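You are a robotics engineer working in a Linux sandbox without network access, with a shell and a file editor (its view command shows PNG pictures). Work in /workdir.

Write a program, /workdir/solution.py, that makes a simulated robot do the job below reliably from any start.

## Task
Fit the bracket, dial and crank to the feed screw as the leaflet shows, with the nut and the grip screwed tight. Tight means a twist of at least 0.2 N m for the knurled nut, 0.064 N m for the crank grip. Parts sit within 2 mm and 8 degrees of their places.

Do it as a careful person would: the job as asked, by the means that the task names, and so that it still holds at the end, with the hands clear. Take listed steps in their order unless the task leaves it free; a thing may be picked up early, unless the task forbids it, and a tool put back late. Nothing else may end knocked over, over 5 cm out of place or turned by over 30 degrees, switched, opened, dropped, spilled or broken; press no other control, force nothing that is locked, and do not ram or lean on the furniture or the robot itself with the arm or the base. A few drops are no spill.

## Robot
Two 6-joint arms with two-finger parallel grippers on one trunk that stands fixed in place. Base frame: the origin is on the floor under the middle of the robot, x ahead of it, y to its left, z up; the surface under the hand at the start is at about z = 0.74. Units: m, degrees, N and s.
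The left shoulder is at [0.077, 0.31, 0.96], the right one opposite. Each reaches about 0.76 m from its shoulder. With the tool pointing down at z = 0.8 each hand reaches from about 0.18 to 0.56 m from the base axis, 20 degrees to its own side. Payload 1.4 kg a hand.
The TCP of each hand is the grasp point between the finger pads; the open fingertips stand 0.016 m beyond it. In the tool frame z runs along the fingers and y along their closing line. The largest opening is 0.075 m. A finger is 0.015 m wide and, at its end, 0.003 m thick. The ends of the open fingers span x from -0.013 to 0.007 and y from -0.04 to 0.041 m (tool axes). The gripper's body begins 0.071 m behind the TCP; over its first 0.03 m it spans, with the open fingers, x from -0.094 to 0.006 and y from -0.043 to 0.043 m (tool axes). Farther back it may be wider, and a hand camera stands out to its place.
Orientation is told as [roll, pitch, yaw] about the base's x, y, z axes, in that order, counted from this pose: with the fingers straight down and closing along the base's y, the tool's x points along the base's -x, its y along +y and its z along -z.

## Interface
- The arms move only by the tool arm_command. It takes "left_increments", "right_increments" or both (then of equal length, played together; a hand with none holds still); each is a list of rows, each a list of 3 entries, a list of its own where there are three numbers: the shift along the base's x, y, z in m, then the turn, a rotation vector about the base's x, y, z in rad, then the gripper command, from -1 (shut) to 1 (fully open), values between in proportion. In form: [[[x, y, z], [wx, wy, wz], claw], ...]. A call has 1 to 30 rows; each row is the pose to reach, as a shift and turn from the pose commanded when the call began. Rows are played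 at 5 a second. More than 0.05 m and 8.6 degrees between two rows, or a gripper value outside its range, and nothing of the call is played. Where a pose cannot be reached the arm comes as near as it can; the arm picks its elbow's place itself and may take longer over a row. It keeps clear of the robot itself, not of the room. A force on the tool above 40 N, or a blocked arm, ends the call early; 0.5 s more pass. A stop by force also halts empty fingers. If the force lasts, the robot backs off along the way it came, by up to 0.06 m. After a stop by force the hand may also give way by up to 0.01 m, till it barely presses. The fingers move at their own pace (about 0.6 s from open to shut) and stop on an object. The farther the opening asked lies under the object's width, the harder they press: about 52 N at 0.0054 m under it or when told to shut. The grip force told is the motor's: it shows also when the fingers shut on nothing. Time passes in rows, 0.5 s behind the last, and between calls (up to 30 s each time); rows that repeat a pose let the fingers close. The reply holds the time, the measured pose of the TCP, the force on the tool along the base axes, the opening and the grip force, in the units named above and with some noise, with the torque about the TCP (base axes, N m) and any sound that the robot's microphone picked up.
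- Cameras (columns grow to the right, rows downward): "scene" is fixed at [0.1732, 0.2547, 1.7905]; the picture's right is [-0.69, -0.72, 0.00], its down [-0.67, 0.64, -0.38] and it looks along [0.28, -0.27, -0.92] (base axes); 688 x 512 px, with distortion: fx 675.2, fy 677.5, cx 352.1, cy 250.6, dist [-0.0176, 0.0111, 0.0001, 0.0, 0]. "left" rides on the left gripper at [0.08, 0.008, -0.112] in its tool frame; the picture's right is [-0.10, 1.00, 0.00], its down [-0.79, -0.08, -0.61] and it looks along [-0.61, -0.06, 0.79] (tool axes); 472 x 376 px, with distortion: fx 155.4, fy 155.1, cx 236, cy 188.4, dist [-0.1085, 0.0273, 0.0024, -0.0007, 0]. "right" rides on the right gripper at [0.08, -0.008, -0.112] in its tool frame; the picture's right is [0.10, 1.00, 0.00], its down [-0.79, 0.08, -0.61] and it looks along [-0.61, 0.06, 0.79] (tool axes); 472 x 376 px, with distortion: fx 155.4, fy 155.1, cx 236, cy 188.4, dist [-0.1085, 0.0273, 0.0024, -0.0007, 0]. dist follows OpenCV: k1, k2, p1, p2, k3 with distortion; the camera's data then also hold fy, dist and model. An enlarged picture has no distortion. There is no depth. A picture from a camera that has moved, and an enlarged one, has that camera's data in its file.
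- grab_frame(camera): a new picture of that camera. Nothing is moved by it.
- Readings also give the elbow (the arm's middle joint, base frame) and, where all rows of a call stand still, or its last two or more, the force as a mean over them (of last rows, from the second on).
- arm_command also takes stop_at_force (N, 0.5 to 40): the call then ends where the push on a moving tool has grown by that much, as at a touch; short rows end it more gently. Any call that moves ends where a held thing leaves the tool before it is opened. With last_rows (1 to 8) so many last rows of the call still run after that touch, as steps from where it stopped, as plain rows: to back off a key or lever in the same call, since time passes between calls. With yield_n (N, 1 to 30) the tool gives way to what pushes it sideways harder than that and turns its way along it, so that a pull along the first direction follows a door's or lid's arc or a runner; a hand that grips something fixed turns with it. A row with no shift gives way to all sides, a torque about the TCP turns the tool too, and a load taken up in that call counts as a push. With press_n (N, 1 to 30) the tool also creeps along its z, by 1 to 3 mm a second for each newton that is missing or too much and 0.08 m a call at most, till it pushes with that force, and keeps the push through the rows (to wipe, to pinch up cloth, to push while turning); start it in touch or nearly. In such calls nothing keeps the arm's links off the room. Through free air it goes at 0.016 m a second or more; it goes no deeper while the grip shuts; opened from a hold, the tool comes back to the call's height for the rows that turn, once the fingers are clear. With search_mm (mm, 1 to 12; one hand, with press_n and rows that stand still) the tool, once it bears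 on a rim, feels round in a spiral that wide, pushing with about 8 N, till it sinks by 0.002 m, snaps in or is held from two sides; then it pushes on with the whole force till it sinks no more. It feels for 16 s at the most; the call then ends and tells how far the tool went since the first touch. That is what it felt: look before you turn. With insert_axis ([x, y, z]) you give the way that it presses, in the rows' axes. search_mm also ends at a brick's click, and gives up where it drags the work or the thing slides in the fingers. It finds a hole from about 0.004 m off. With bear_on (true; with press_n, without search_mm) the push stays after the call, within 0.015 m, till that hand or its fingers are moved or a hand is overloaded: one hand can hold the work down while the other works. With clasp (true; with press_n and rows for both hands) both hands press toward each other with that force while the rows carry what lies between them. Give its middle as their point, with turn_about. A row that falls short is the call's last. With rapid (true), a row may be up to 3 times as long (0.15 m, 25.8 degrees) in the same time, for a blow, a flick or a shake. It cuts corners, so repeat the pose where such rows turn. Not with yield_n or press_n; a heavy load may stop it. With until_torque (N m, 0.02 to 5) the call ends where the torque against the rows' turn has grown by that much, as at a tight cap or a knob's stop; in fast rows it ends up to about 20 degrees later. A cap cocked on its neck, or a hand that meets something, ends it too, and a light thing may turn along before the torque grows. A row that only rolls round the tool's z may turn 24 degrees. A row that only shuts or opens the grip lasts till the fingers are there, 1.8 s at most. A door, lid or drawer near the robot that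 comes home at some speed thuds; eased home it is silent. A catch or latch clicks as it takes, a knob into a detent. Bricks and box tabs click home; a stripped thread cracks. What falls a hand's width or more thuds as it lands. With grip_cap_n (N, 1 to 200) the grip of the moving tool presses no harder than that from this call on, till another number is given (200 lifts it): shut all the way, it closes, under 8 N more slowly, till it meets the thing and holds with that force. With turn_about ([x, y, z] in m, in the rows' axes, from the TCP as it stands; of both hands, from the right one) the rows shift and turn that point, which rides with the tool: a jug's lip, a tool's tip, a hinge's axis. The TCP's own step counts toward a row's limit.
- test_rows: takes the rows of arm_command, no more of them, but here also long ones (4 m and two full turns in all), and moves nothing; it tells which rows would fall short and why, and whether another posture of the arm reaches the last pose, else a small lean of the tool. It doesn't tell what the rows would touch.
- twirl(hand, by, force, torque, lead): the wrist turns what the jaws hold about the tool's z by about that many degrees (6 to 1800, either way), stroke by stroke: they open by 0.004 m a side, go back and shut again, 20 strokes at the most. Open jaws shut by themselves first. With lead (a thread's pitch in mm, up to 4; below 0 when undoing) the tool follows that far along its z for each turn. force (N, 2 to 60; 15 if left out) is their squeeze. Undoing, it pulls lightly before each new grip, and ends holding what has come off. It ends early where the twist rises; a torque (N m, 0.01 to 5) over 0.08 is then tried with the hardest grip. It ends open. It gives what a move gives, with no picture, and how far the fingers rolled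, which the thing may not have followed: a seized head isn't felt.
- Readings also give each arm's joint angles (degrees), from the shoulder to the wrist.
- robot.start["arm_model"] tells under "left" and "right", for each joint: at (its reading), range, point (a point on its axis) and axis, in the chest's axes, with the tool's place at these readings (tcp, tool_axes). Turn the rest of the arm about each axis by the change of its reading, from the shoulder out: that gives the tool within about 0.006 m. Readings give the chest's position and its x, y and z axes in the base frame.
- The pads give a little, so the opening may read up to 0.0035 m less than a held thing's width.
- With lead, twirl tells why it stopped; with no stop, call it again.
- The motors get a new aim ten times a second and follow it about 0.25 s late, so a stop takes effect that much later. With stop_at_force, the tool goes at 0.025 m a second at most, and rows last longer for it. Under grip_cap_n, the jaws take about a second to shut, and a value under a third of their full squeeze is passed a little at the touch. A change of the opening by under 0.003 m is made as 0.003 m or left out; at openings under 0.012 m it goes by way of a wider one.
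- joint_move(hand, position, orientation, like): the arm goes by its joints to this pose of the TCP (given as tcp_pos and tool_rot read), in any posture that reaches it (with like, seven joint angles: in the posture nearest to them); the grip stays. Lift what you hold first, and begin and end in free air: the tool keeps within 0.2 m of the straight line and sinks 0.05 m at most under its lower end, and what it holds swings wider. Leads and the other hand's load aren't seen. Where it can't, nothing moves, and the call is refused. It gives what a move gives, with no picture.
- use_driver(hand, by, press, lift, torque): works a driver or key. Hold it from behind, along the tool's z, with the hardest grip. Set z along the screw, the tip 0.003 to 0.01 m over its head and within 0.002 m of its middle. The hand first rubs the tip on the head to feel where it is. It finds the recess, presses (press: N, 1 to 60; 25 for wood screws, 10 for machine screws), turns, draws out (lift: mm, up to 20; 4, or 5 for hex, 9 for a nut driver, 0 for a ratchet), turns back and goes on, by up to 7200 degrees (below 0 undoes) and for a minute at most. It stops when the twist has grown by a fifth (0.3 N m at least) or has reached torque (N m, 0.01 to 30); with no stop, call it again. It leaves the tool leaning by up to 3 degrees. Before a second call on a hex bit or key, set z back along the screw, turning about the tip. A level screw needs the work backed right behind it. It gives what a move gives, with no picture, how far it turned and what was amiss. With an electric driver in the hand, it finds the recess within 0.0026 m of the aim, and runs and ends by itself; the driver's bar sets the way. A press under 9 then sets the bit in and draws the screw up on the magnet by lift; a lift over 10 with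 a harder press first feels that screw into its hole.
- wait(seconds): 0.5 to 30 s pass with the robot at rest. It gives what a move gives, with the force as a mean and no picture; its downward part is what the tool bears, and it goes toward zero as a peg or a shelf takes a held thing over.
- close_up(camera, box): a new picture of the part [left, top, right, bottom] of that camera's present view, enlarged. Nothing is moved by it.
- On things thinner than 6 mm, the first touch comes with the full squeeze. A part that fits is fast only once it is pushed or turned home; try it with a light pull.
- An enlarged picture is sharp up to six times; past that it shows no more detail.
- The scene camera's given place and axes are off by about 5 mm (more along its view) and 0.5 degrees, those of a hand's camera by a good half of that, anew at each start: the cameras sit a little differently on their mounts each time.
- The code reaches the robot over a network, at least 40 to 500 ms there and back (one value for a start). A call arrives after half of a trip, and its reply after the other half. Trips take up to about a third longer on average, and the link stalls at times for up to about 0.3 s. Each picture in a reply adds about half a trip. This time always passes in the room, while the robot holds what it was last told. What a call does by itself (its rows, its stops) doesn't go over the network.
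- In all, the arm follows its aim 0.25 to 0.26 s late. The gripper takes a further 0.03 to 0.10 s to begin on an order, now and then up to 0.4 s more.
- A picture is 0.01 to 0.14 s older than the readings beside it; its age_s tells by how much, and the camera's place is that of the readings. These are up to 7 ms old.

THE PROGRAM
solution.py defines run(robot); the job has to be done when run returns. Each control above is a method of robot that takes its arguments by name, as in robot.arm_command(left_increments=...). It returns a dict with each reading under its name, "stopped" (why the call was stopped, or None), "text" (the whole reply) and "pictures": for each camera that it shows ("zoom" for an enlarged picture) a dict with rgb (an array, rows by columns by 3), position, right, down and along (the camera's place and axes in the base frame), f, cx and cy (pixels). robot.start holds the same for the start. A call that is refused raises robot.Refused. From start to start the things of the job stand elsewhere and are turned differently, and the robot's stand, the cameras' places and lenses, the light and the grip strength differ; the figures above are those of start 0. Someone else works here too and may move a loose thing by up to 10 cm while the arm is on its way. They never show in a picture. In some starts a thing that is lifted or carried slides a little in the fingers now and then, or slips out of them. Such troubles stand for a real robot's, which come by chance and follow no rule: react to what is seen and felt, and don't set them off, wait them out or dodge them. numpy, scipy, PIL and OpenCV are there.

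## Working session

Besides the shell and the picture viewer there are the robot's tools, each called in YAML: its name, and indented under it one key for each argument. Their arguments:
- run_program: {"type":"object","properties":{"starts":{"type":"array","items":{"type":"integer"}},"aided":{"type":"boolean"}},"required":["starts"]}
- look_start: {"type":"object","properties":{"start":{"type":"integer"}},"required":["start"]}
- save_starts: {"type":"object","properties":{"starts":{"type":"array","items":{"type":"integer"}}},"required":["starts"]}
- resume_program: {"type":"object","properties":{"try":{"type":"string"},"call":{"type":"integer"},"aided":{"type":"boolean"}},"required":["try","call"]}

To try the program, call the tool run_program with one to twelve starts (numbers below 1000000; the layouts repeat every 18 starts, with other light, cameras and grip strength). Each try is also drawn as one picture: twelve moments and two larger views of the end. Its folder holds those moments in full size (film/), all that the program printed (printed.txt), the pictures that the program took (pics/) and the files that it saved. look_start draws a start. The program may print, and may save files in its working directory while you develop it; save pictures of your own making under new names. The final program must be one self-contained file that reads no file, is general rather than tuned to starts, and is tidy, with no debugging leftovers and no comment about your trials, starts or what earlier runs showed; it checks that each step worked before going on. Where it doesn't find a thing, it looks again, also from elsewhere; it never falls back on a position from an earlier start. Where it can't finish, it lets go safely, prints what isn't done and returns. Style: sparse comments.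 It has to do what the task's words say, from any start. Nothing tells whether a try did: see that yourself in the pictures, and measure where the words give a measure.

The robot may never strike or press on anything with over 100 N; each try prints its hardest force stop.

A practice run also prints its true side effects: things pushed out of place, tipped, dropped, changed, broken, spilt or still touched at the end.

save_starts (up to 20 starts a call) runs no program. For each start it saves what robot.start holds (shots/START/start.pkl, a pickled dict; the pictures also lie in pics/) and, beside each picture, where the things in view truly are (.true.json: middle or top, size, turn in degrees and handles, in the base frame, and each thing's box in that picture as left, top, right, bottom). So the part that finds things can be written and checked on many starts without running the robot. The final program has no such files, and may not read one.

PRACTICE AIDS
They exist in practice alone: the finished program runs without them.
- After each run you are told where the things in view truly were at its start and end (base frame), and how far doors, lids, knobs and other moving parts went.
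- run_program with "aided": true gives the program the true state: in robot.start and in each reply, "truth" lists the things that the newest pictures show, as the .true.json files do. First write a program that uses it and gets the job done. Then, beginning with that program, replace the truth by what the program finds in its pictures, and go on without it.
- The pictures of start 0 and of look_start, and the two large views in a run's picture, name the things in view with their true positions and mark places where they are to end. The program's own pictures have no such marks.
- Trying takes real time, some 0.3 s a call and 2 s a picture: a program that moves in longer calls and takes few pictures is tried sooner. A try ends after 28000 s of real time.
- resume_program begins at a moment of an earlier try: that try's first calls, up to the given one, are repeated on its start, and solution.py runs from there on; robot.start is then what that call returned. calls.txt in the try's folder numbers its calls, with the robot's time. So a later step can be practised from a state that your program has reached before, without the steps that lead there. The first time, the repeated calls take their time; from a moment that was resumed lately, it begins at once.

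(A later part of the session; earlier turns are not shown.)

View /workdir/runs/012_start28/dbg/018.jpg

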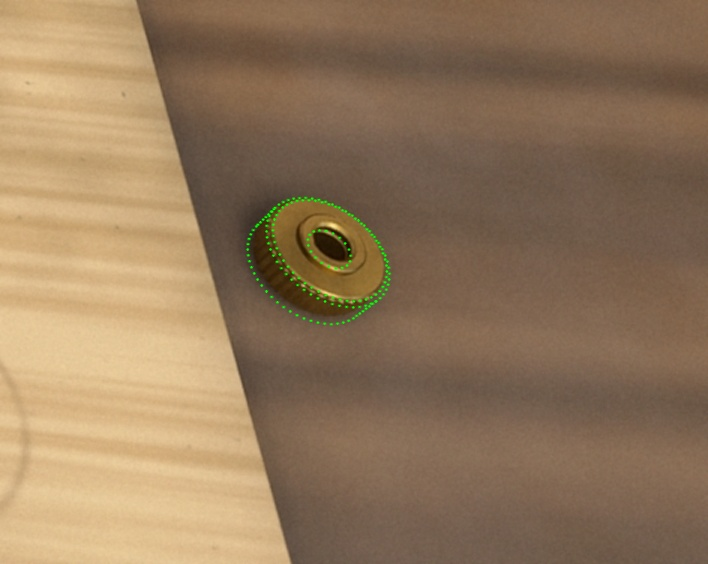

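```bash
cd /workdir && ls && wc -l src/* && cat build.sh && cat src/a_geom.py src/b_kin.py
```

```text
base.py
build.sh
dev.py
devnote.py
dims.py
e1.py
e2.py
e3.py
e4.py
e5.py
e6.py
e7.py
err.pkl
err1.py
err2.py
fing.py
fing2.py
hand.pkl
kin.py
lib0.py
mont.py
pics
reach.py
runs
shots
show_starts.py
solution.py
src
start0
survey.pkl
t1.py
t10.py
t11.py
t2.py
t3.py
t4.py
t5.py
t6.py
t7.py
t8.py
t9.py
  416 src/a_geom.py
   49 src/b_kin.py
  118 src/c_parts.py
  165 src/d_arm.py
   76 src/e_scan.py
  264 src/f_bench.py
  105 src/g_plan.py
 1193 total
cat src/[a-z]_*.py devnote.py > lib0.py
[ -n "$1" ] && cat lib0.py $1 > solution.py
true
from dataclasses import dataclass
from functools import cached_property, lru_cache

import cv2
import numpy as np
from scipy.linalg import block_diag
from scipy.spatial import ConvexHull
from scipy.spatial.transform import Rotation

MM = 1e-3
UP = np.array([0.0, 0.0, 1.0])
TOOL_DOWN = np.diag([-1.0, 1.0, -1.0])
STRAIGHT_ELBOW = 14


def rot(vec):
    return Rotation.from_rotvec(vec).as_matrix()


def rotvec(R):
    return Rotation.from_matrix(R).as_rotvec()


def rot_z(deg):
    return rot(UP * np.radians(deg))


def unit(v):
    return v / np.maximum(np.linalg.norm(v, axis=-1, keepdims=True), 1e-12)


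def square(M):
    u, _, vt = np.linalg.svd(M)
    return u @ vt


def norm(v):
    return float(np.linalg.norm(v))


def wrap(deg, period=360.0):
    return (deg + period / 2) % period - period / 2


def frame(p=(0, 0, 0), R=None):
    T = np.eye(4)
    T[:3, 3] = p
    if R is not None:
        T[:3, :3] = R
    return T


def inv(T):
    return frame(-T[:3, :3].T @ T[:3, 3], T[:3, :3].T)


def apply(T, P):
    return np.asarray(P, float) @ T[:3, :3].T + T[:3, 3]


def nudge(T, d, pivot=None):
    """T shifted by d[:3] and turned by d[3:] about pivot, all in base axes."""
    pivot = T[:3, 3] if pivot is None else pivot
    R = rot(d[3:])
    return frame(pivot + R @ (T[:3, 3] - pivot) + d[:3], R @ T[:3, :3])


def raised(T, height):
    return frame(T[:3, 3] + UP * height, T[:3, :3])


def gap(A, B):
    """The nudge that takes B to A."""
    return np.r_[A[:3, 3] - B[:3, 3], rotvec(A[:3, :3] @ B[:3, :3].T)]


def yaw_of(T):
    return np.degrees(np.arctan2(T[1, 0] - T[0, 1], T[0, 0] + T[1, 1]))


def bearing(v):
    return np.degrees(np.arctan2(v[1], v[0]))


def heading_of(tool):
    return wrap(bearing(tool[:3, 1]) - 90)


def tilt_of(T):
    return np.degrees(np.arccos(np.clip(T[2, 2], -1, 1)))


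def hand_axes(yaw, pitch):
    """Fingers leaning `pitch` degrees from straight down toward the heading `yaw`."""
    return rot_z(yaw) @ rot([0, -np.radians(pitch), 0]) @ TOOL_DOWN


class Shape:
    """A solid as sampled edges, round outlines and convex blocks. Given in mm, kept in m."""

    def __init__(self, step=1.5):
        self.step = step
        self.edges = np.zeros((0, 4, 3))    # point, tangent and the normals of both faces
        self.sharp = np.zeros(0, bool)
        self.cones = np.zeros((0, 6))       # axis x and y, radius, height, normal's r and z
        self.blocks = []

    def _add(self, P, T, N1, N2, sharp):
        rows = np.stack(np.broadcast_arrays(P * MM, T, N1, N2), 1)
        self.edges = np.concatenate([self.edges, rows])
        self.sharp = np.r_[self.sharp, np.full(len(rows), sharp)]

    def line(self, a, b, n1, n2, sharp=True):
        a, b = np.array(a, float), np.array(b, float)
        n = max(1, round(norm(b - a) / self.step))
        s = (np.arange(n)[:, None] + 0.5) / n
        self._add(a + s * (b - a), unit(b - a), np.array(n1, float), np.array(n2, float), sharp)
        return self

    def block(self, points):
        points = np.asarray(points, float) * MM
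        planes = np.unique(ConvexHull(points).equations.round(7), axis=0)
        mid = (points.max(0) + points.min(0)) / 2
        self.blocks.append((planes, mid, np.linalg.norm(points - mid, axis=1).max()))
        return self

    def lathe(self, profile, at=(0, 0), hidden=(), solid=True):
        """profile: (r, z) going out along the bottom, up the outside and in along the top."""
        prof = np.array(profile, float)
        d = unit(np.diff(prof, axis=0))
        normals = np.c_[d[:, 1], -d[:, 0]]
        for i in range(1, len(prof) - 1):
            r, z = prof[i]
            if i in hidden:
                continue
            n = max(12, round(2 * np.pi * r / self.step))
            a = (np.arange(n) + 0.5) * 2 * np.pi / n
            out = np.c_[np.cos(a), np.sin(a), 0 * a]
            n1, n2 = (out * m[0] + UP * m[1] for m in normals[i - 1:i + 1])
            self._add(out * r + [*at, z], np.cross(UP, out), n1, n2, normals[i - 1] @ normals[i] < 0.9)
        ring = np.arange(16) * np.pi / 8
        for a, b, m in zip(prof[:-1], prof[1:], normals):
            if m[0] > 0.5:
                n = max(1, round(norm(b - a) / self.step))
                rz = a + (np.arange(n)[:, None] + 0.5) / n * (b - a)
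                rows = np.c_[np.tile(at, (n, 1)) * MM, rz * MM, np.tile(m, (n, 1))]
                self.cones = np.concatenate([self.cones, rows])
                if solid and b[1] - a[1] > 1.2:
                    self.block([(at[0] + r * np.cos(t), at[1] + r * np.sin(t), z) for r, z in (a, b) for t in ring])
        return self

    def prism(self, outline, z0, z1, hole=False, foot=True):
        """outline: counter-clockwise. A hole gives its upper rim alone."""
        pts = np.array(outline, float)
        d = unit(np.roll(pts, -1, 0) - pts)
        side = np.c_[d[:, 1], -d[:, 0], np.zeros(len(d))] * (-1 if hole else 1)
        for i, (a, b) in enumerate(zip(pts, np.roll(pts, -1, 0))):
            self.line([*a, z1], [*b, z1], side[i], UP)
            if not hole:
                self.line([*a, z0], [*a, z1], side[i - 1], side[i], side[i - 1] @ side[i] < 0.5)
                if foot:
                    self.line([*a, z0], [*b, z0], side[i], -UP)
        return self if hole else self.block([(*p, z) for p in pts for z in (z0, z1)])

    def box(self, x0, x1, y0, y1, z0, z1, **kw):
        return self.prism([(x0, y0), (x1, y0), (x1, y1), (x0, y1)], z0, z1, **kw)

    def contour(self, eye):
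        """Points and tangents of the edges that face the eye, and which of them are outline."""
        P, T, N1, N2 = self.edges.transpose(1, 0, 2)
        f1, f2 = (((eye - P) * N).sum(1) > 0 for N in (N1, N2))
        keep = (f1 != f2) | (f1 & self.sharp)
        P, T, rim = [P[keep]], [T[keep]], [(f1 != f2)[keep]]
        x, y, r, z, nr, nz = self.cones.T
        c = (nr * r + nz * (z - eye[2])) / (nr * np.hypot(eye[0] - x, eye[1] - y) + 1e-9)
        ok = np.abs(c) < 1
        for s in (1, -1):
            a = np.arctan2(eye[1] - y, eye[0] - x) + s * np.arccos(np.clip(c, -1, 1))
            P.append(np.c_[x + r * np.cos(a), y + r * np.sin(a), z][ok])
            T.append(np.c_[-nz * np.cos(a), -nz * np.sin(a), nr][ok])
            rim.append(np.ones(ok.sum(), bool))
        return np.concatenate(P), np.concatenate(T), np.concatenate(rim)

    def hides(self, eye, P, slack=0.25 * MM):
        """Which points lie behind this solid, seen from the eye."""
        out = np.zeros(len(P), bool)
        ray = P - eye
        way = unit(ray)
        for planes, mid, radius in self.blocks:
            near = np.flatnonzero(~out & (np.linalg.norm(np.cross(way, mid - eye), axis=1) < radius))
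            if not len(near):
                continue
            start = planes[:, :3] @ eye + planes[:, 3] + slack
            rate = ray[near] @ planes[:, :3].T
            t = -start / np.where(np.abs(rate) < 1e-12, 1e-12, rate)
            enter = np.where(rate < 0, t, 0).max(1)
            leave = np.where(rate >= 0, t, 1).min(1)
            out[near] = enter < np.minimum(leave, 1)
        return out


def edge_field(img, blur):
    """Edge direction as a doubled angle; its length saturates with the contrast."""
    img = np.sqrt(img + 20) * 22
    gx, gy = (cv2.Sobel(img, cv2.CV_32F, *d) / 8 for d in ((1, 0), (0, 1)))
    xx, yy, xy = (gx * gx).sum(2), (gy * gy).sum(2), (gx * gy).sum(2)
    return cv2.GaussianBlur(np.dstack([xx - yy, 2 * xy]) / (xx + yy + 50)[..., None], (0, 0), blur)


def stencil(uv, n):
    """Edge points drawn for matching against an edge field, and the pixel of its corner."""
    corner = np.floor(uv.min(0)).astype(int)
    x, y = (uv - corner).astype(int).T
    out = np.zeros((y.max() + 1, x.max() + 1, 2), np.float32)
    np.add.at(out, (y, x), np.c_[n[:, 0] ** 2 - n[:, 1] ** 2, 2 * n[:, 0] * n[:, 1]] / len(uv))
    return out, corner


def correlate(field, mask, corner, low, high):
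    """The match of a stencil for all shifts from low to high (x, y)."""
    (x0, y0), (x1, y1) = corner + low, corner + high + mask.shape[1::-1]
    crop = cv2.warpAffine(field, np.float32([[1, 0, -x0], [0, 1, -y0]]), (int(x1 - x0), int(y1 - y0)),
                          flags=cv2.INTER_NEAREST)
    return cv2.matchTemplate(crop, mask, cv2.TM_CCORR)


class View:
    """A picture with the pose T (right, down, along) of its camera."""

    def __init__(self, pic):
        self.rgb = np.asarray(pic["rgb"])
        self.img = cv2.GaussianBlur(self.rgb.astype(np.float32), (0, 0), 0.8)
        self.read = frame(pic["position"], square(np.c_[pic["right"], pic["down"], pic["along"]]))
        self.T = self.read.copy()
        self.f = np.array([pic["f"], pic.get("fy", pic["f"])])
        self.c = np.array([pic["cx"], pic["cy"]])
        self.dist = np.array(pic.get("dist", np.zeros(5)), float)
        self.size = np.array(self.rgb.shape[1::-1])
        self.covers = []

    @cached_property
    def field(self):
        return edge_field(self.img, 1.2)

    @property
    def eye(self):
        return self.T[:3, 3]

    def project(self, P):
        C = (np.asarray(P, float) - self.eye) @ self.T[:3, :3]
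        depth = np.maximum(C[..., 2], 1e-3)
        x, y = C[..., 0] / depth, C[..., 1] / depth
        k1, k2, p1, p2, k3 = self.dist
        r2 = x * x + y * y
        g = 1 + r2 * (k1 + r2 * (k2 + r2 * k3))
        xy = np.stack([x * g + 2 * p1 * x * y + p2 * (r2 + 2 * x * x),
                       y * g + p1 * (r2 + 2 * y * y) + 2 * p2 * x * y], -1)
        return np.clip(xy * self.f + self.c, -1e5, 1e5)

    def inside(self, uv, margin=3):
        return ((uv > margin) & (uv < self.size - 1 - margin)).all(-1)

    def sample(self, uv):
        uv = np.asarray(uv, np.float32) - 0.5
        flat = uv.reshape(-1, 2)
        pad = -len(flat) % 512
        grid = np.r_[flat, np.zeros((pad, 2), np.float32)].reshape(-1, 512, 2)
        got = cv2.remap(self.img, grid, None, cv2.INTER_LINEAR, borderMode=cv2.BORDER_REPLICATE)
        return got.reshape(-1, 3)[:len(flat)].reshape(*uv.shape[:-1], 3)

    def clear(self, P, bodies=()):
        """Which points are in the picture and hidden neither by the bodies nor by the hands."""
        ok = self.inside(self.project(P))
        for shape, T in [*bodies, *self.covers]:
            back = inv(T)
            idx = np.flatnonzero(ok)
            ok[idx] = ~shape.hides(apply(back, self.eye), apply(back, P[idx]))
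        return ok

    def contour(self, shape, T, bodies=()):
        P, tangent, rim = shape.contour(apply(inv(T), self.eye))
        P, tangent = apply(T, P), tangent @ T[:3, :3].T
        ok = self.clear(P, [(shape, T), *(b for b in bodies if b[0] is not shape or b[1] is not T)])
        return P[ok], tangent[ok], rim[ok]

    def normals(self, P, tangent):
        uv = self.project(P)
        t = unit(self.project(P + tangent * 1e-4) - uv)
        return uv, np.c_[-t[:, 1], t[:, 0]]

    def slopes(self, uv, n, reach, along=1.0):
        """Edge strength at whole steps from -reach to reach along the normals."""
        steps = np.arange(-reach - 1, reach + 2)[None, :, None]
        t = np.c_[n[:, 1], -n[:, 0]][:, None] * along
        line = uv[:, None] + steps * n[:, None]
        prof = (self.sample(line - t) + self.sample(line) + self.sample(line + t)) / 3
        level = np.sqrt((prof[:, 2:] + prof[:, :-2]).mean(2) / 256 + 0.1)
        return np.linalg.norm(prof[:, 2:] - prof[:, :-2], axis=2) / (2 * level)

    def offsets(self, uv, n, sigma, along=1.0):
        """Distance along each normal to the likeliest edge, and how far to trust it."""
        reach = int(np.ceil(2.5 * sigma.max())) + 1
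        g = self.slopes(uv, n, reach, along)
        steps = np.arange(-reach + 1, reach)
        a, b, c = g[:, :-2], g[:, 1:-1], g[:, 2:]
        place = steps + 0.5 * (a - c) / np.minimum(a - 2 * b + c, -1e-6)
        worth = np.where((b >= a) & (b > c), b * b / (b * b + 64) * np.exp(-0.5 * (place / sigma[:, None]) ** 2), 0)
        best = worth.argmax(1)
        rows = np.arange(len(uv))
        top = worth[rows, best]
        strength = b[rows, best]
        trust = np.where(top > 0, strength ** 2 / (strength ** 2 + 64), 0) * top / (worth.sum(1) + 1e-9)
        return np.where(top > 0, place[rows, best], 0), trust

    def jacobian(self, P, n, pivot):
        """Pixels along n for each unit of a nudge of the points about pivot."""
        uv = self.project(P)
        G = np.stack([((self.project(P + e) - uv) * n).sum(1) / 1e-5 for e in np.eye(3) * 1e-5], 1)
        return np.c_[G, np.cross(P - pivot, G)]


def fit(views, bodies, pivot, spread, others=(), rounds=8, search=None, floor=1.0):
    """The rigid move that lays the bodies' edges on those of the pictures.

    spread: how far it may be off (shift in m, turn in rad, or a covariance); search: how far to look.
    Returns the move, its covariance and the share of the contour that found an edge."""
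    def cov(s):
        return np.array(s) if np.ndim(s) == 2 else np.diag(np.square(s) + 1e-14)
    stiff, wide = np.linalg.inv(cov(spread)), cov(spread if search is None else search)
    d, H, support = np.zeros(6), stiff, 0.0
    for k in range(rounds):
        move = nudge(np.eye(4), d, pivot)
        placed = [(shape, move @ T) for shape, T in bodies]
        if k % 3 == 0:
            seen = [[np.concatenate(a) for a in zip(*(v.contour(*b, [*placed, *others]) for b in placed))]
                    for v in views]
            since = inv(move)
        shrink = max(0.0, 1 - k / max(rounds - 3, 1)) ** 2
        rows = []
        for v, (P, tangent, _) in zip(views, seen):
            if len(P) < 3:
                continue
            P, tangent = apply(move @ since, P), tangent @ (move @ since)[:3, :3].T
            uv, n = v.normals(P, tangent)
            J = v.jacobian(P, n, pivot + d[:3])
            sigma = np.minimum(np.sqrt(((J @ wide) * J).sum(1)) * shrink + floor, 25)
            rows.append((J, *v.offsets(uv, n, sigma), sigma))
        if not rows:
            break
        J, off, trust, sigma = (np.concatenate(a) for a in zip(*rows))
        step = np.zeros(6)
        for scale in (1.0, 0.7, 0.5, 0.5):
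            w = trust / (1 + ((off - J @ step) / (sigma * scale)) ** 2) ** 2 / sigma ** 2
            H = (J.T * w) @ J + stiff
            step = np.linalg.solve(H, (J.T * w) @ off - stiff @ d)
        support = float(np.mean((np.abs(off - J @ step) < floor) & (trust > 0.15)))
        d = np.r_[d[:3] + step[:3], rotvec(rot(step[3:]) @ rot(d[3:]))]
    return nudge(np.eye(4), d, pivot), np.linalg.inv(H), support


def locate(views, shape, guesses, reach, spread, others=()):
    """Finds a shape up to `reach` from the best of the guesses. Returns its pose and support."""
    best = -np.inf, guesses[0]
    for guess in guesses:
        rows, shifts, total = [], [], 0.0
        for v in views:
            P, tangent, _ = v.contour(shape, guess, others)
            if len(P) < 12:
                continue
            mid = P.mean(0)
            r = int(min(reach * v.f[0] / norm(mid - v.eye), 150)) + 1
            score = correlate(v.field, *stencil(*v.normals(P, tangent)), -r, r)
            far = np.square(np.arange(-r, r + 1) / r)
            score *= 1 - 0.15 * (far[:, None] + far)
            total += score.max()
            shifts += list(np.array(np.unravel_index(score.argmax(), score.shape))[::-1] - r)
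            rows += list(v.jacobian(np.array([mid, mid]), np.eye(2), mid)[:, :3])
        if rows and total > best[0]:
            A = np.array(rows) * spread[:3]
            shift = np.linalg.solve(A.T @ A + np.eye(3), A.T @ shifts) * spread[:3]
            best = total, nudge(guess, np.r_[shift, 0, 0, 0])
    T = best[1]
    search = np.minimum(spread, [0.5 * MM] * 3 + [0.15] * 3)
    move, _, support = fit(views, [(shape, T)], T[:3, 3], spread, others, 9, search, 1.3)
    T = move @ T
    shown = max(len(v.contour(shape, T, others)[0]) / len(shape.contour(apply(inv(T), v.eye))[0]) for v in views)
    return T, support * min(1, shown / 0.3)


def seek(view, bodies, pivot, cov, others=(), count=3):
    """A random search for moves, within cov, that bring the bodies near the picture's edges."""
    P, tangent, _ = (np.concatenate(a) for a in zip(*(view.contour(*b, [*bodies, *others]) for b in bodies)))
    if len(P) < 20:
        return
    every = len(P) // 250 + 1
    P, tangent = P[::every], tangent[::every]
    uv, n = view.normals(P, tangent)
    J = np.stack([view.jacobian(P, np.tile(e, (len(P), 1)), pivot) for e in np.eye(2)], 1) @ np.linalg.cholesky(cov)
    wanted = np.c_[n[:, 0] ** 2 - n[:, 1] ** 2, 2 * n[:, 0] * n[:, 1]]
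    size = np.sqrt(np.median((J ** 2).sum((1, 2))))
    fields = [cv2.GaussianBlur(view.field, (0, 0), size * k + 0.3) for k in (0.15, 0.08, 0.03)]
    rng = np.random.default_rng(0)

    def score(samples, field):
        x, y = np.clip(uv[..., None] + J @ samples.T, 0, view.size[:, None] - 1).astype(int).transpose(1, 0, 2)
        return np.einsum("psk,pk->s", field[y, x], wanted) * np.exp(-0.01 * (samples ** 2).sum(1))

    first = rng.normal(size=(4000, 6)) * 1.2
    merit = score(first, fields[0])
    for _ in range(count):
        best = first[merit.argmax()]
        merit[np.linalg.norm(np.einsum("pik,sk->spi", J[::10], first - best), axis=2).mean(1) < 0.5 * size] = -np.inf
        for field, spread in zip([fields[0], fields[1], fields[1], fields[2]], (0.5, 0.35, 0.2, 0.1)):
            near = best + rng.normal(size=(300, 6)) * spread
            best = near[np.argsort(score(near, field))[-5:]].mean(0)
        yield nudge(np.eye(4), np.linalg.cholesky(cov) @ best, pivot)


class Chain:
    """An arm's joints: turret, shoulder, elbow, wrist pitch, wrist yaw and roll."""

    JOINTS = [0, 1, 3, 4, 5, 6]

    def __init__(self, start, side):
        model = start["arm_model"][side]
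        chest = frame(start["chest position"], square(np.transpose(start["chest axes"])))
        self.at = np.radians(model["at"])[self.JOINTS]
        self.low, self.high = np.radians(model["range"])[self.JOINTS].T
        self.points = apply(chest, model["point"])[self.JOINTS]
        self.axes = unit(np.array(model["axis"])[self.JOINTS] @ chest[:3, :3].T)
        self.tool = chest @ frame(model["tcp"], square(np.transpose(model["tool_axes"])))
        self.root = self.points[0]

    def forward(self, q):
        """Tool poses and Jacobians for rows of joint angles."""
        R, t = np.tile(np.eye(3), (len(q), 1, 1)), np.zeros((len(q), 3))
        points, axes = [], []
        for point, axis, angle in zip(self.points, self.axes, (q - self.at).T):
            points.append(R @ point + t)
            axes.append(R @ axis)
            R = R @ rot(angle[:, None] * axis)
            t = points[-1] - R @ point
        T = np.tile(np.eye(4), (len(q), 1, 1))
        T[:, :3, :3], T[:, :3, 3] = R @ self.tool[:3, :3], R @ self.tool[:3, 3] + t
        points, axes = np.stack(points, 1), np.stack(axes, 1)
        J = np.concatenate([np.cross(axes, T[:, None, :3, 3] - points), axes], 2)
        return T, J.transpose(0, 2, 1)

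    def solve(self, poses):
        """Joint angles for the poses, and how many degrees each stays inside the joints' ranges."""
        poses = np.reshape(poses, (-1, 4, 4))
        q = np.tile(self.at, (len(poses), 1))
        for _ in range(14):
            T, J = self.forward(q)
            miss = np.c_[poses[:, :3, 3] - T[:, :3, 3], rotvec(poses[:, :3, :3] @ T[:, :3, :3].transpose(0, 2, 1))]
            size = np.linalg.norm(miss * [1, 1, 1, 0.2, 0.2, 0.2], axis=1)
            if size.max() < 1e-6:
                break
            Jt = J.transpose(0, 2, 1)
            step = (Jt @ np.linalg.solve(J @ Jt + 1e-6 * np.eye(6), miss[..., None]))[..., 0]
            q = np.clip(q + step / np.maximum(1, np.abs(step).max(1) / 0.6)[:, None], self.low, self.high)
        room = np.minimum(q - self.low, self.high - q)
        bend = np.maximum(q[:, 2] - np.radians(STRAIGHT_ELBOW), 0)
        room[:, 2] = np.minimum(room[:, 2], 4.5 * (1 - np.cos(bend / 2)))
        return q, np.where(size < 1e-4, np.degrees(room.min(1)), -10 - size / MM)
```

```bash
cd /workdir && cat src/c_parts.py src/d_arm.py
```

```text
def hull_of(*circles):
    a = np.arange(40) * np.pi / 20
    points = np.concatenate([np.c_[x + r * np.cos(a), r * np.sin(a)] for x, r in circles])
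    return points[ConvexHull(points).vertices]


def washer(radius, height, bore, edge):
    return Shape().lathe([(bore, 0), (radius - edge, 0), (radius, edge), (radius, height - edge),
                          (radius - edge, height), (bore, height), (bore, 0)])


def bracket():
    s = Shape(2).lathe([(0, 8), (22, 8), (22, 19.3), (21.3, 20), (13.7, 20), (13.7, 16.4)], solid=False)
    s.lathe([(14.7, 16.4), (6.35, 16.4), (6.35, 0)]).prism(hull_of((0, 23), (30.2, 8.9), (-30.2, 8.9)), 0, 8)
    for x in (30.2, -30.2):
        s.lathe([(4.4, 8), (3.4, 8), (3.4, 0)], at=(x, 0))
    return s.block([(*p, z) for p in hull_of((0, 22)) for z in (8, 16.4)])


def crank():
    s = Shape().prism(hull_of((-13.4, 12.3), (44, 9.05)), 0, 12).box(-4.6, 4.6, -4.6, 4.6, 0, 12, hole=True)
    return s.lathe([(4.5, 12), (3.5, 12), (3.5, 0)], at=(THROW / MM, 0))


def board():
    s = Shape(6).box(-175, 105, -360, 360, -15, 0, foot=False)
    s.step = 2
    for sy in (1, -1):
        s.box(-26.4, 26.4, *sorted((sy * 22.4, sy * 32.4)), 0, 22)
        for sx in (1, -1):
            s.box(*sorted((sx * 16.4, sx * 26.4)), *sorted((sy * 6, sy * 22.4)), 0, 22)
    return s


def screw():
    s = Shape(2).box(-16, 16, -22, 22, 0, 26)
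    s.step = 1
    s.lathe([(0, 26), (7.8, 26), (7.8, 86), (13, 86), (13, 92), (6, 92), (6, 149.6), (4.2, 150.6)])
    return s.box(-4.15, 4.15, -4.15, 4.15, 150.6, 163).lathe([(0, 163), (3.9, 163), (3.9, 178.3), (3.05, 181), (0, 181)])


@lru_cache(None)
def hand(opening):
    """What a hand hides, for an opening in mm."""
    s = Shape()
    for side in (1, -1):
        s.block([(x, side * (opening / 2 + y), z) for x, y, z in
                 [(8, -1, 16.5), (-6, -1, 16.5), (8, 3.5, 16.5), (-6, 3.5, 16.5),
                  (8, -1, -34), (-55, -1, -34), (8, 18, -34), (-55, 10, -34)]])
        s.block([(x, side * (opening / 2 + y), z) for x, y, z in
                 [(8, -1, -34), (-55, -1, -34), (8, 18, -34), (-55, 10, -34)]
                 + [(x, y, z) for x in (9, -96) for y in (-1, 28) for z in (-46, -62)]])
    s.block([(x, y, z) for x in (10, -97) for y in (-50, 50) for z in (-55, -88)])
    return s.block([(x, y, z) for x in (-13, -80) for y in (-34, 34) for z in (-88, -240)])


@lru_cache(None)
def fingertips(opening):
    """The fingers' outline as their own camera sees it."""
    s = Shape(1)
    for side in (1, -1):
        points = [(x, side * (opening / 2 + y), z) for x, y, z in
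                  [(7, 13.45, -28), (7, 6.94, -12.41), (7, 2.29, 13.5), (7, 1.79, 14.4), (7, 1.15, 14.4), (5, 0, 16),
                   (-4.77, 0, 16), (-15.19, 0, 5), (-25.29, 0, -10), (-32.07, 0, -25)]]
            s.line(a, b, UP, -UP)
    return s


@lru_cache(None)
def hand_balls(opening):
    """Balls (x, y, z, radius with some room) that fill a hand."""
    balls = [(-45, 0, z, 38) for z in (-100, -130, -165, -200)] + [(87, 0, -119, 21)]
    balls += [(x, 0, -118, 10) for x in (0, 20, 40, 60)]
    balls += [(x, y, -71, 18) for x in (-4, -30, -56, -82) for y in (-34, -11, 11, 34)]
    for side in (1, -1):
        balls += [(x, side * (opening / 2 + y), z, r) for x, y, z, r in
                  [(4.5, 2, 13.5, 2.5), (-3, 2, 13, 3), (3, 3, 4, 5), (-9, 2, 4, 5), (1, 5, -8, 8), (-17, 3, -8, 8),
                   (0, 8, -23, 10), (-28, 4, -23, 10), (-2, 15, -44, 14), (-40, 14, -44, 14), (-78, 14, -52, 16)]]
    return np.array(balls) * MM


@dataclass(frozen=True, eq=False)
class Kind:
    """A sort of part. Lengths in mm, from the middle of its foot."""
    name: str
    shape: Shape
    height: float
    width: float            # between the fingers
    hold: float             # how high the fingers' lowest corner goes
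    bulk: tuple             # upright cylinders that hold it: x, radius, top
    face: tuple             # inner and outer radius of its top
    colour: tuple           # red and blue over green, and brightness: logs, against the board's
    period: float = 0       # the turn after which it looks the same; 0 where it is round


THROW = 44.3 * MM
BOARD, SCREW = board(), screw()
RACE = Kind("thrust race", washer(13, 9, 6.6, 0.5), 9, 26, 2, ((0, 13, 9),), (7, 12), (-0.08, 0.26, -0.07))
BRACKET = Kind("bracket", bracket(), 20, 44, 10, ((0, 23, 20), (27, 13, 8), (-27, 13, 8)), (15, 21), (-0.1, 0.13, 0.14), 180)
HUB = Kind("hub", Shape().lathe([(6.35, 0), (19, 0), (19, 3.1), (18.2, 3.9), (11, 3.9), (11, 25), (10, 26), (6.35, 26),
                                 (6.35, 0)]), 26, 22, 9, ((0, 19, 4), (0, 11, 26)), (7, 10), (0.08, -0.28, -0.45))
DIAL = Kind("dial", washer(25.1, 18, 11.6, 1), 18, 50.4, 4, ((0, 25.2, 18),), (13, 24), (-0.08, 0.26, -0.07))
FIBRE = Kind("fibre washer", washer(17.1, 4, 11.5, 0.65), 4, 34.2, -1.5, ((0, 17, 4),), (12, 16.5), (0.48, 0.05, -0.52))
CRANK = Kind("crank", crank(), 12, 22.5, 2, ((-13, 12.3, 12), (6, 12, 12), (25, 11, 12), (44, 9, 12)), (6, 11),
             (-0.06, 0.26, -0.11), 360)
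WASHER = Kind("black washer", washer(11, 4, 4.3, 0.7), 4, 22, -1.5, ((0, 11, 4),), (5, 10), (-0.04, 0.17, -0.9))
NUT = Kind("nut", Shape().lathe([(4.2, 0), (9, 0), (9, 2.5), (12.2, 2.5), (13.2, 3.5), (13.2, 14), (12.2, 15), (4.6, 15),
                                 (4.6, 0)]), 15, 26.4, 3, ((0, 13.2, 15),), (5.5, 12), (0.08, -0.33, -0.33))
GRIP = Kind("grip", Shape().lathe([(0, 0), (3, 0), (3, 10), (6.4, 10), (6.4, 13), (8, 20), (8.8, 36), (8.8, 46), (8.2, 53),
                                   (6, 58), (0, 58)], hidden=(4, 5, 6, 7, 8)), 58, 17.6, 30, ((0, 9, 58),), (0, 7), (-0.02, 0.11, -1.03))
KINDS = [RACE, BRACKET, HUB, DIAL, FIBRE, CRANK, WASHER, NUT, GRIP]
STEPS = [(RACE, 92), (BRACKET, 98), (RACE, 115), (HUB, 124), (DIAL, 128), (FIBRE, 146), (CRANK, 150), (WASHER, 162),
         (NUT, 166), (GRIP, 152)]
BOARD_TOP = 0.755
FINGER_CORNER = np.array([6.3, 0, 15.4]) * MM


class Trouble(Exception):
    pass


class Arm:
    """One arm. Poses are true ones: what the camera shows of the readings' error is learnt and taken out."""

    def __init__(self, robot, side):
        self.robot, self.side = robot, side
        self.sign = 1 if side == "left" else -1
        self.chain = Chain(robot.start, side)
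        self.fixes, self.weights = [], None
        self.claw = 1.0
        self.held = None
        self.take(robot.start)
        self.goal = self.read
        self.lens = View(robot.start["pictures"][side])
        self.camera = self.mount = inv(self.read) @ self.lens.read

    def take(self, reply):
        def get(key):
            return reply[f"{self.side}_{key}"]
        self.read = frame(get("tcp_pos"), Rotation.from_euler("xyz", get("tool_rot"), degrees=True).as_matrix() @ TOOL_DOWN)
        self.q = np.radians(get("joint angles"))[Chain.JOINTS]
        self.width = get("grip_width")
        self.force, self.moment = np.array(get("force")), np.array(get("moment"))
        return reply

    def _causes(self, q):
        """How each source of error (joint zeros, sag, play, mounting) moves the tool, per standard deviation."""
        T, J = self.chain.forward(q)
        R, eye = T[:, :3, :3], np.tile(np.eye(3), (len(q), 1, 1))
        weight = -(J[:, 2] + np.cross(J[:, 3:], (R @ [-0.02, 0, -0.11])[..., None], axis=1)[:, 2])
        lever = np.cross(eye, (T[:, :3, 3] - self.chain.root)[:, None]).transpose(0, 2, 1)
        return np.concatenate([J * np.radians([0.3, 0.3, 0.5, 2.5, 1.5, 2.0]),
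                               J * (weight * np.radians([0, 0.5, 1.5, 4, 3, 0]))[:, None],
                               J[..., 4:] * (np.tanh(weight[:, 4:] / 0.01) * np.radians([0.2, 0.8]))[:, None],
                               np.concatenate([eye * 0.008, eye * 0], 1),
                               np.concatenate([R * 0.002, R * 0], 1),
                               np.concatenate([lever, eye], 1) * np.radians(0.5)], 2)

    def _kernel(self, qa, ta, qb, tb):
        K = np.einsum("aik,bjk->aibj", self._causes(qa), self._causes(qb))
        near = np.exp(-0.5 * (((qa[:, None] - qb) / 0.5) ** 2).sum(2))
        recent = np.exp(-np.abs(ta[:, None] - tb) / 3)
        K += np.einsum("ab,ij->aibj", near * (1 + recent), np.diag([0.6 * MM] * 3 + [0.003] * 3) ** 2)
        return K.reshape(6 * len(qa), 6 * len(qb))

    def learn(self, true, cov):
        self.fixes = [*self.fixes[-45:], (self.q, gap(true, self.read), cov)]
        self._weigh()

    def _weigh(self):
        q, errors, covs = (np.array(a) for a in zip(*self.fixes))
        age = np.arange(len(q))[::-1]
        self.weights = q, age, np.linalg.inv(self._kernel(q, age, q, age) + block_diag(*covs)), errors.ravel()

    def remount(self, mount):
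        """Takes on a better place of the camera on the hand, and what follows from it for the earlier fixes."""
        change, self.mount = self.mount @ inv(mount), mount
        tools = self.chain.forward(np.array([f[0] for f in self.fixes]))[0]
        self.fixes = [(q, error + gap(T @ change, T), cov) for (q, error, cov), T in zip(self.fixes, tools)]
        self._weigh()

    def error(self, q):
        if not self.fixes:
            return np.zeros((len(q), 6))
        known, age, inverse, errors = self.weights
        return (self._kernel(q, np.zeros(len(q)), known, age) @ (inverse @ errors)).reshape(-1, 6)

    def doubt(self):
        """Covariance of the present pose."""
        q, now = self.q[None], np.array([-1])
        cov = self._kernel(q, now, q, now)
        if self.fixes:
            K = self._kernel(q, now, *self.weights[:2])
            cov = cov - K @ self.weights[2] @ K.T
        return cov

    @property
    def pose(self):
        return nudge(self.read, self.error(self.q[None])[0])

    def readings(self, poses):
        """What the arm has to read to be truly at these poses."""
        reads = poses
        for _ in range(2):
            reads = [nudge(T, -d) for T, d in zip(poses, self.error(self.chain.solve(reads)[0]))]
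        return reads

    def room(self, poses):
        """Degrees to spare in the joints at these poses; below 0 where they are out of reach."""
        q, room = self.chain.solve(poses)
        near = np.flatnonzero(room > -30)
        if len(near):
            room[near] = self.chain.solve([nudge(poses[i], -d) for i, d in zip(near, self.error(q[near]))])[1]
        return room

    @property
    def opening(self):
        return round(self.width / MM)

    def play(self, reads, base=None, hold=0, **options):
        """Runs through the readings, counted from base: the last goal, or the present reading to shed an error."""
        base = self.goal if base is None else base
        reads = [*reads, *reads[-1:] * hold]
        for i in range(0, len(reads), 30):
            steps = [gap(T, base) for T in reads[i:i + 30]]
            rows = [[d[:3].tolist(), d[3:].tolist(), self.claw] for d in steps]
            reply = self.take(self.robot.arm_command(**{self.side + "_increments": rows}, **options))
            if reply["stopped"]:
                self.goal = self.read
                return reply["stopped"]
            base = self.goal = reads[i:i + 30][-1]
        return None

    def follow(self, poses, speed=0.03, turn=0.11, **options):
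        """Goes through the poses, easing in and out."""
        path = [self.read, *self.readings(poses)]
        steps = [gap(b, a) for a, b in zip(path, path[1:])]
        ends = np.cumsum([max(norm(d[:3]) / speed, norm(d[3:]) / turn, 1e-6) for d in steps])
        n = int(np.ceil(ends[-1])) + (3 if ends[-1] > 1.5 else 0)
        pace = np.minimum(np.minimum(np.arange(n) + 1, n - np.arange(n)), 3)
        reads = []
        for s in np.cumsum(pace) / pace.sum() * ends[-1]:
            i = min(np.searchsorted(ends, s), len(steps) - 1)
            begin = ends[i - 1] if i else 0
            reads.append(nudge(path[i], steps[i] * (s - begin) / (ends[i] - begin)))
        return self.play(reads, self.read, **options)

    def settle(self, T, within=0.8 * MM, tries=4):
        """Trims the friction's lag away. Returns what is left of it."""
        goal = self.readings([T])[0]
        for _ in range(tries):
            miss = gap(goal, self.read)
            if norm(miss[:3]) < within and norm(miss[3:]) < 0.012:
                break
            if norm(miss[:3]) > 0.03 or norm(miss[3:]) > 0.14:
                break
            self.play([goal], self.read, hold=2)
        return norm(gap(goal, self.read)[:3])

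    def jaws(self, opening, **options):
        self.claw = float(np.clip(2 * opening / 0.075 - 1, -1, 1))
        self.play([self.goal], hold=1, **options)

    def picture(self, box=None):
        if box is None:
            view = View(self.robot.grab_frame(camera=self.side)["pictures"][self.side])
        else:
            view = View(self.robot.close_up(camera=self.side, box=[int(b) for b in box])["pictures"]["zoom"])
        self.read = view.read @ inv(self.camera)
        view.T = self.pose @ self.mount
        return view

    def zoom(self, points):
        """An enlarged picture that takes in the points."""
        self.lens.T = self.pose @ self.mount
        uv = self.lens.project(points)
        size = self.lens.size
        half = size * np.clip((np.ptp(uv, axis=0) / size).max(), 1 / 6, 0.9) / 2
        mid = np.clip((uv.min(0) + uv.max(0)) / 2, half, size - half)
        return self.picture(np.r_[mid - half, mid + half].round())
```

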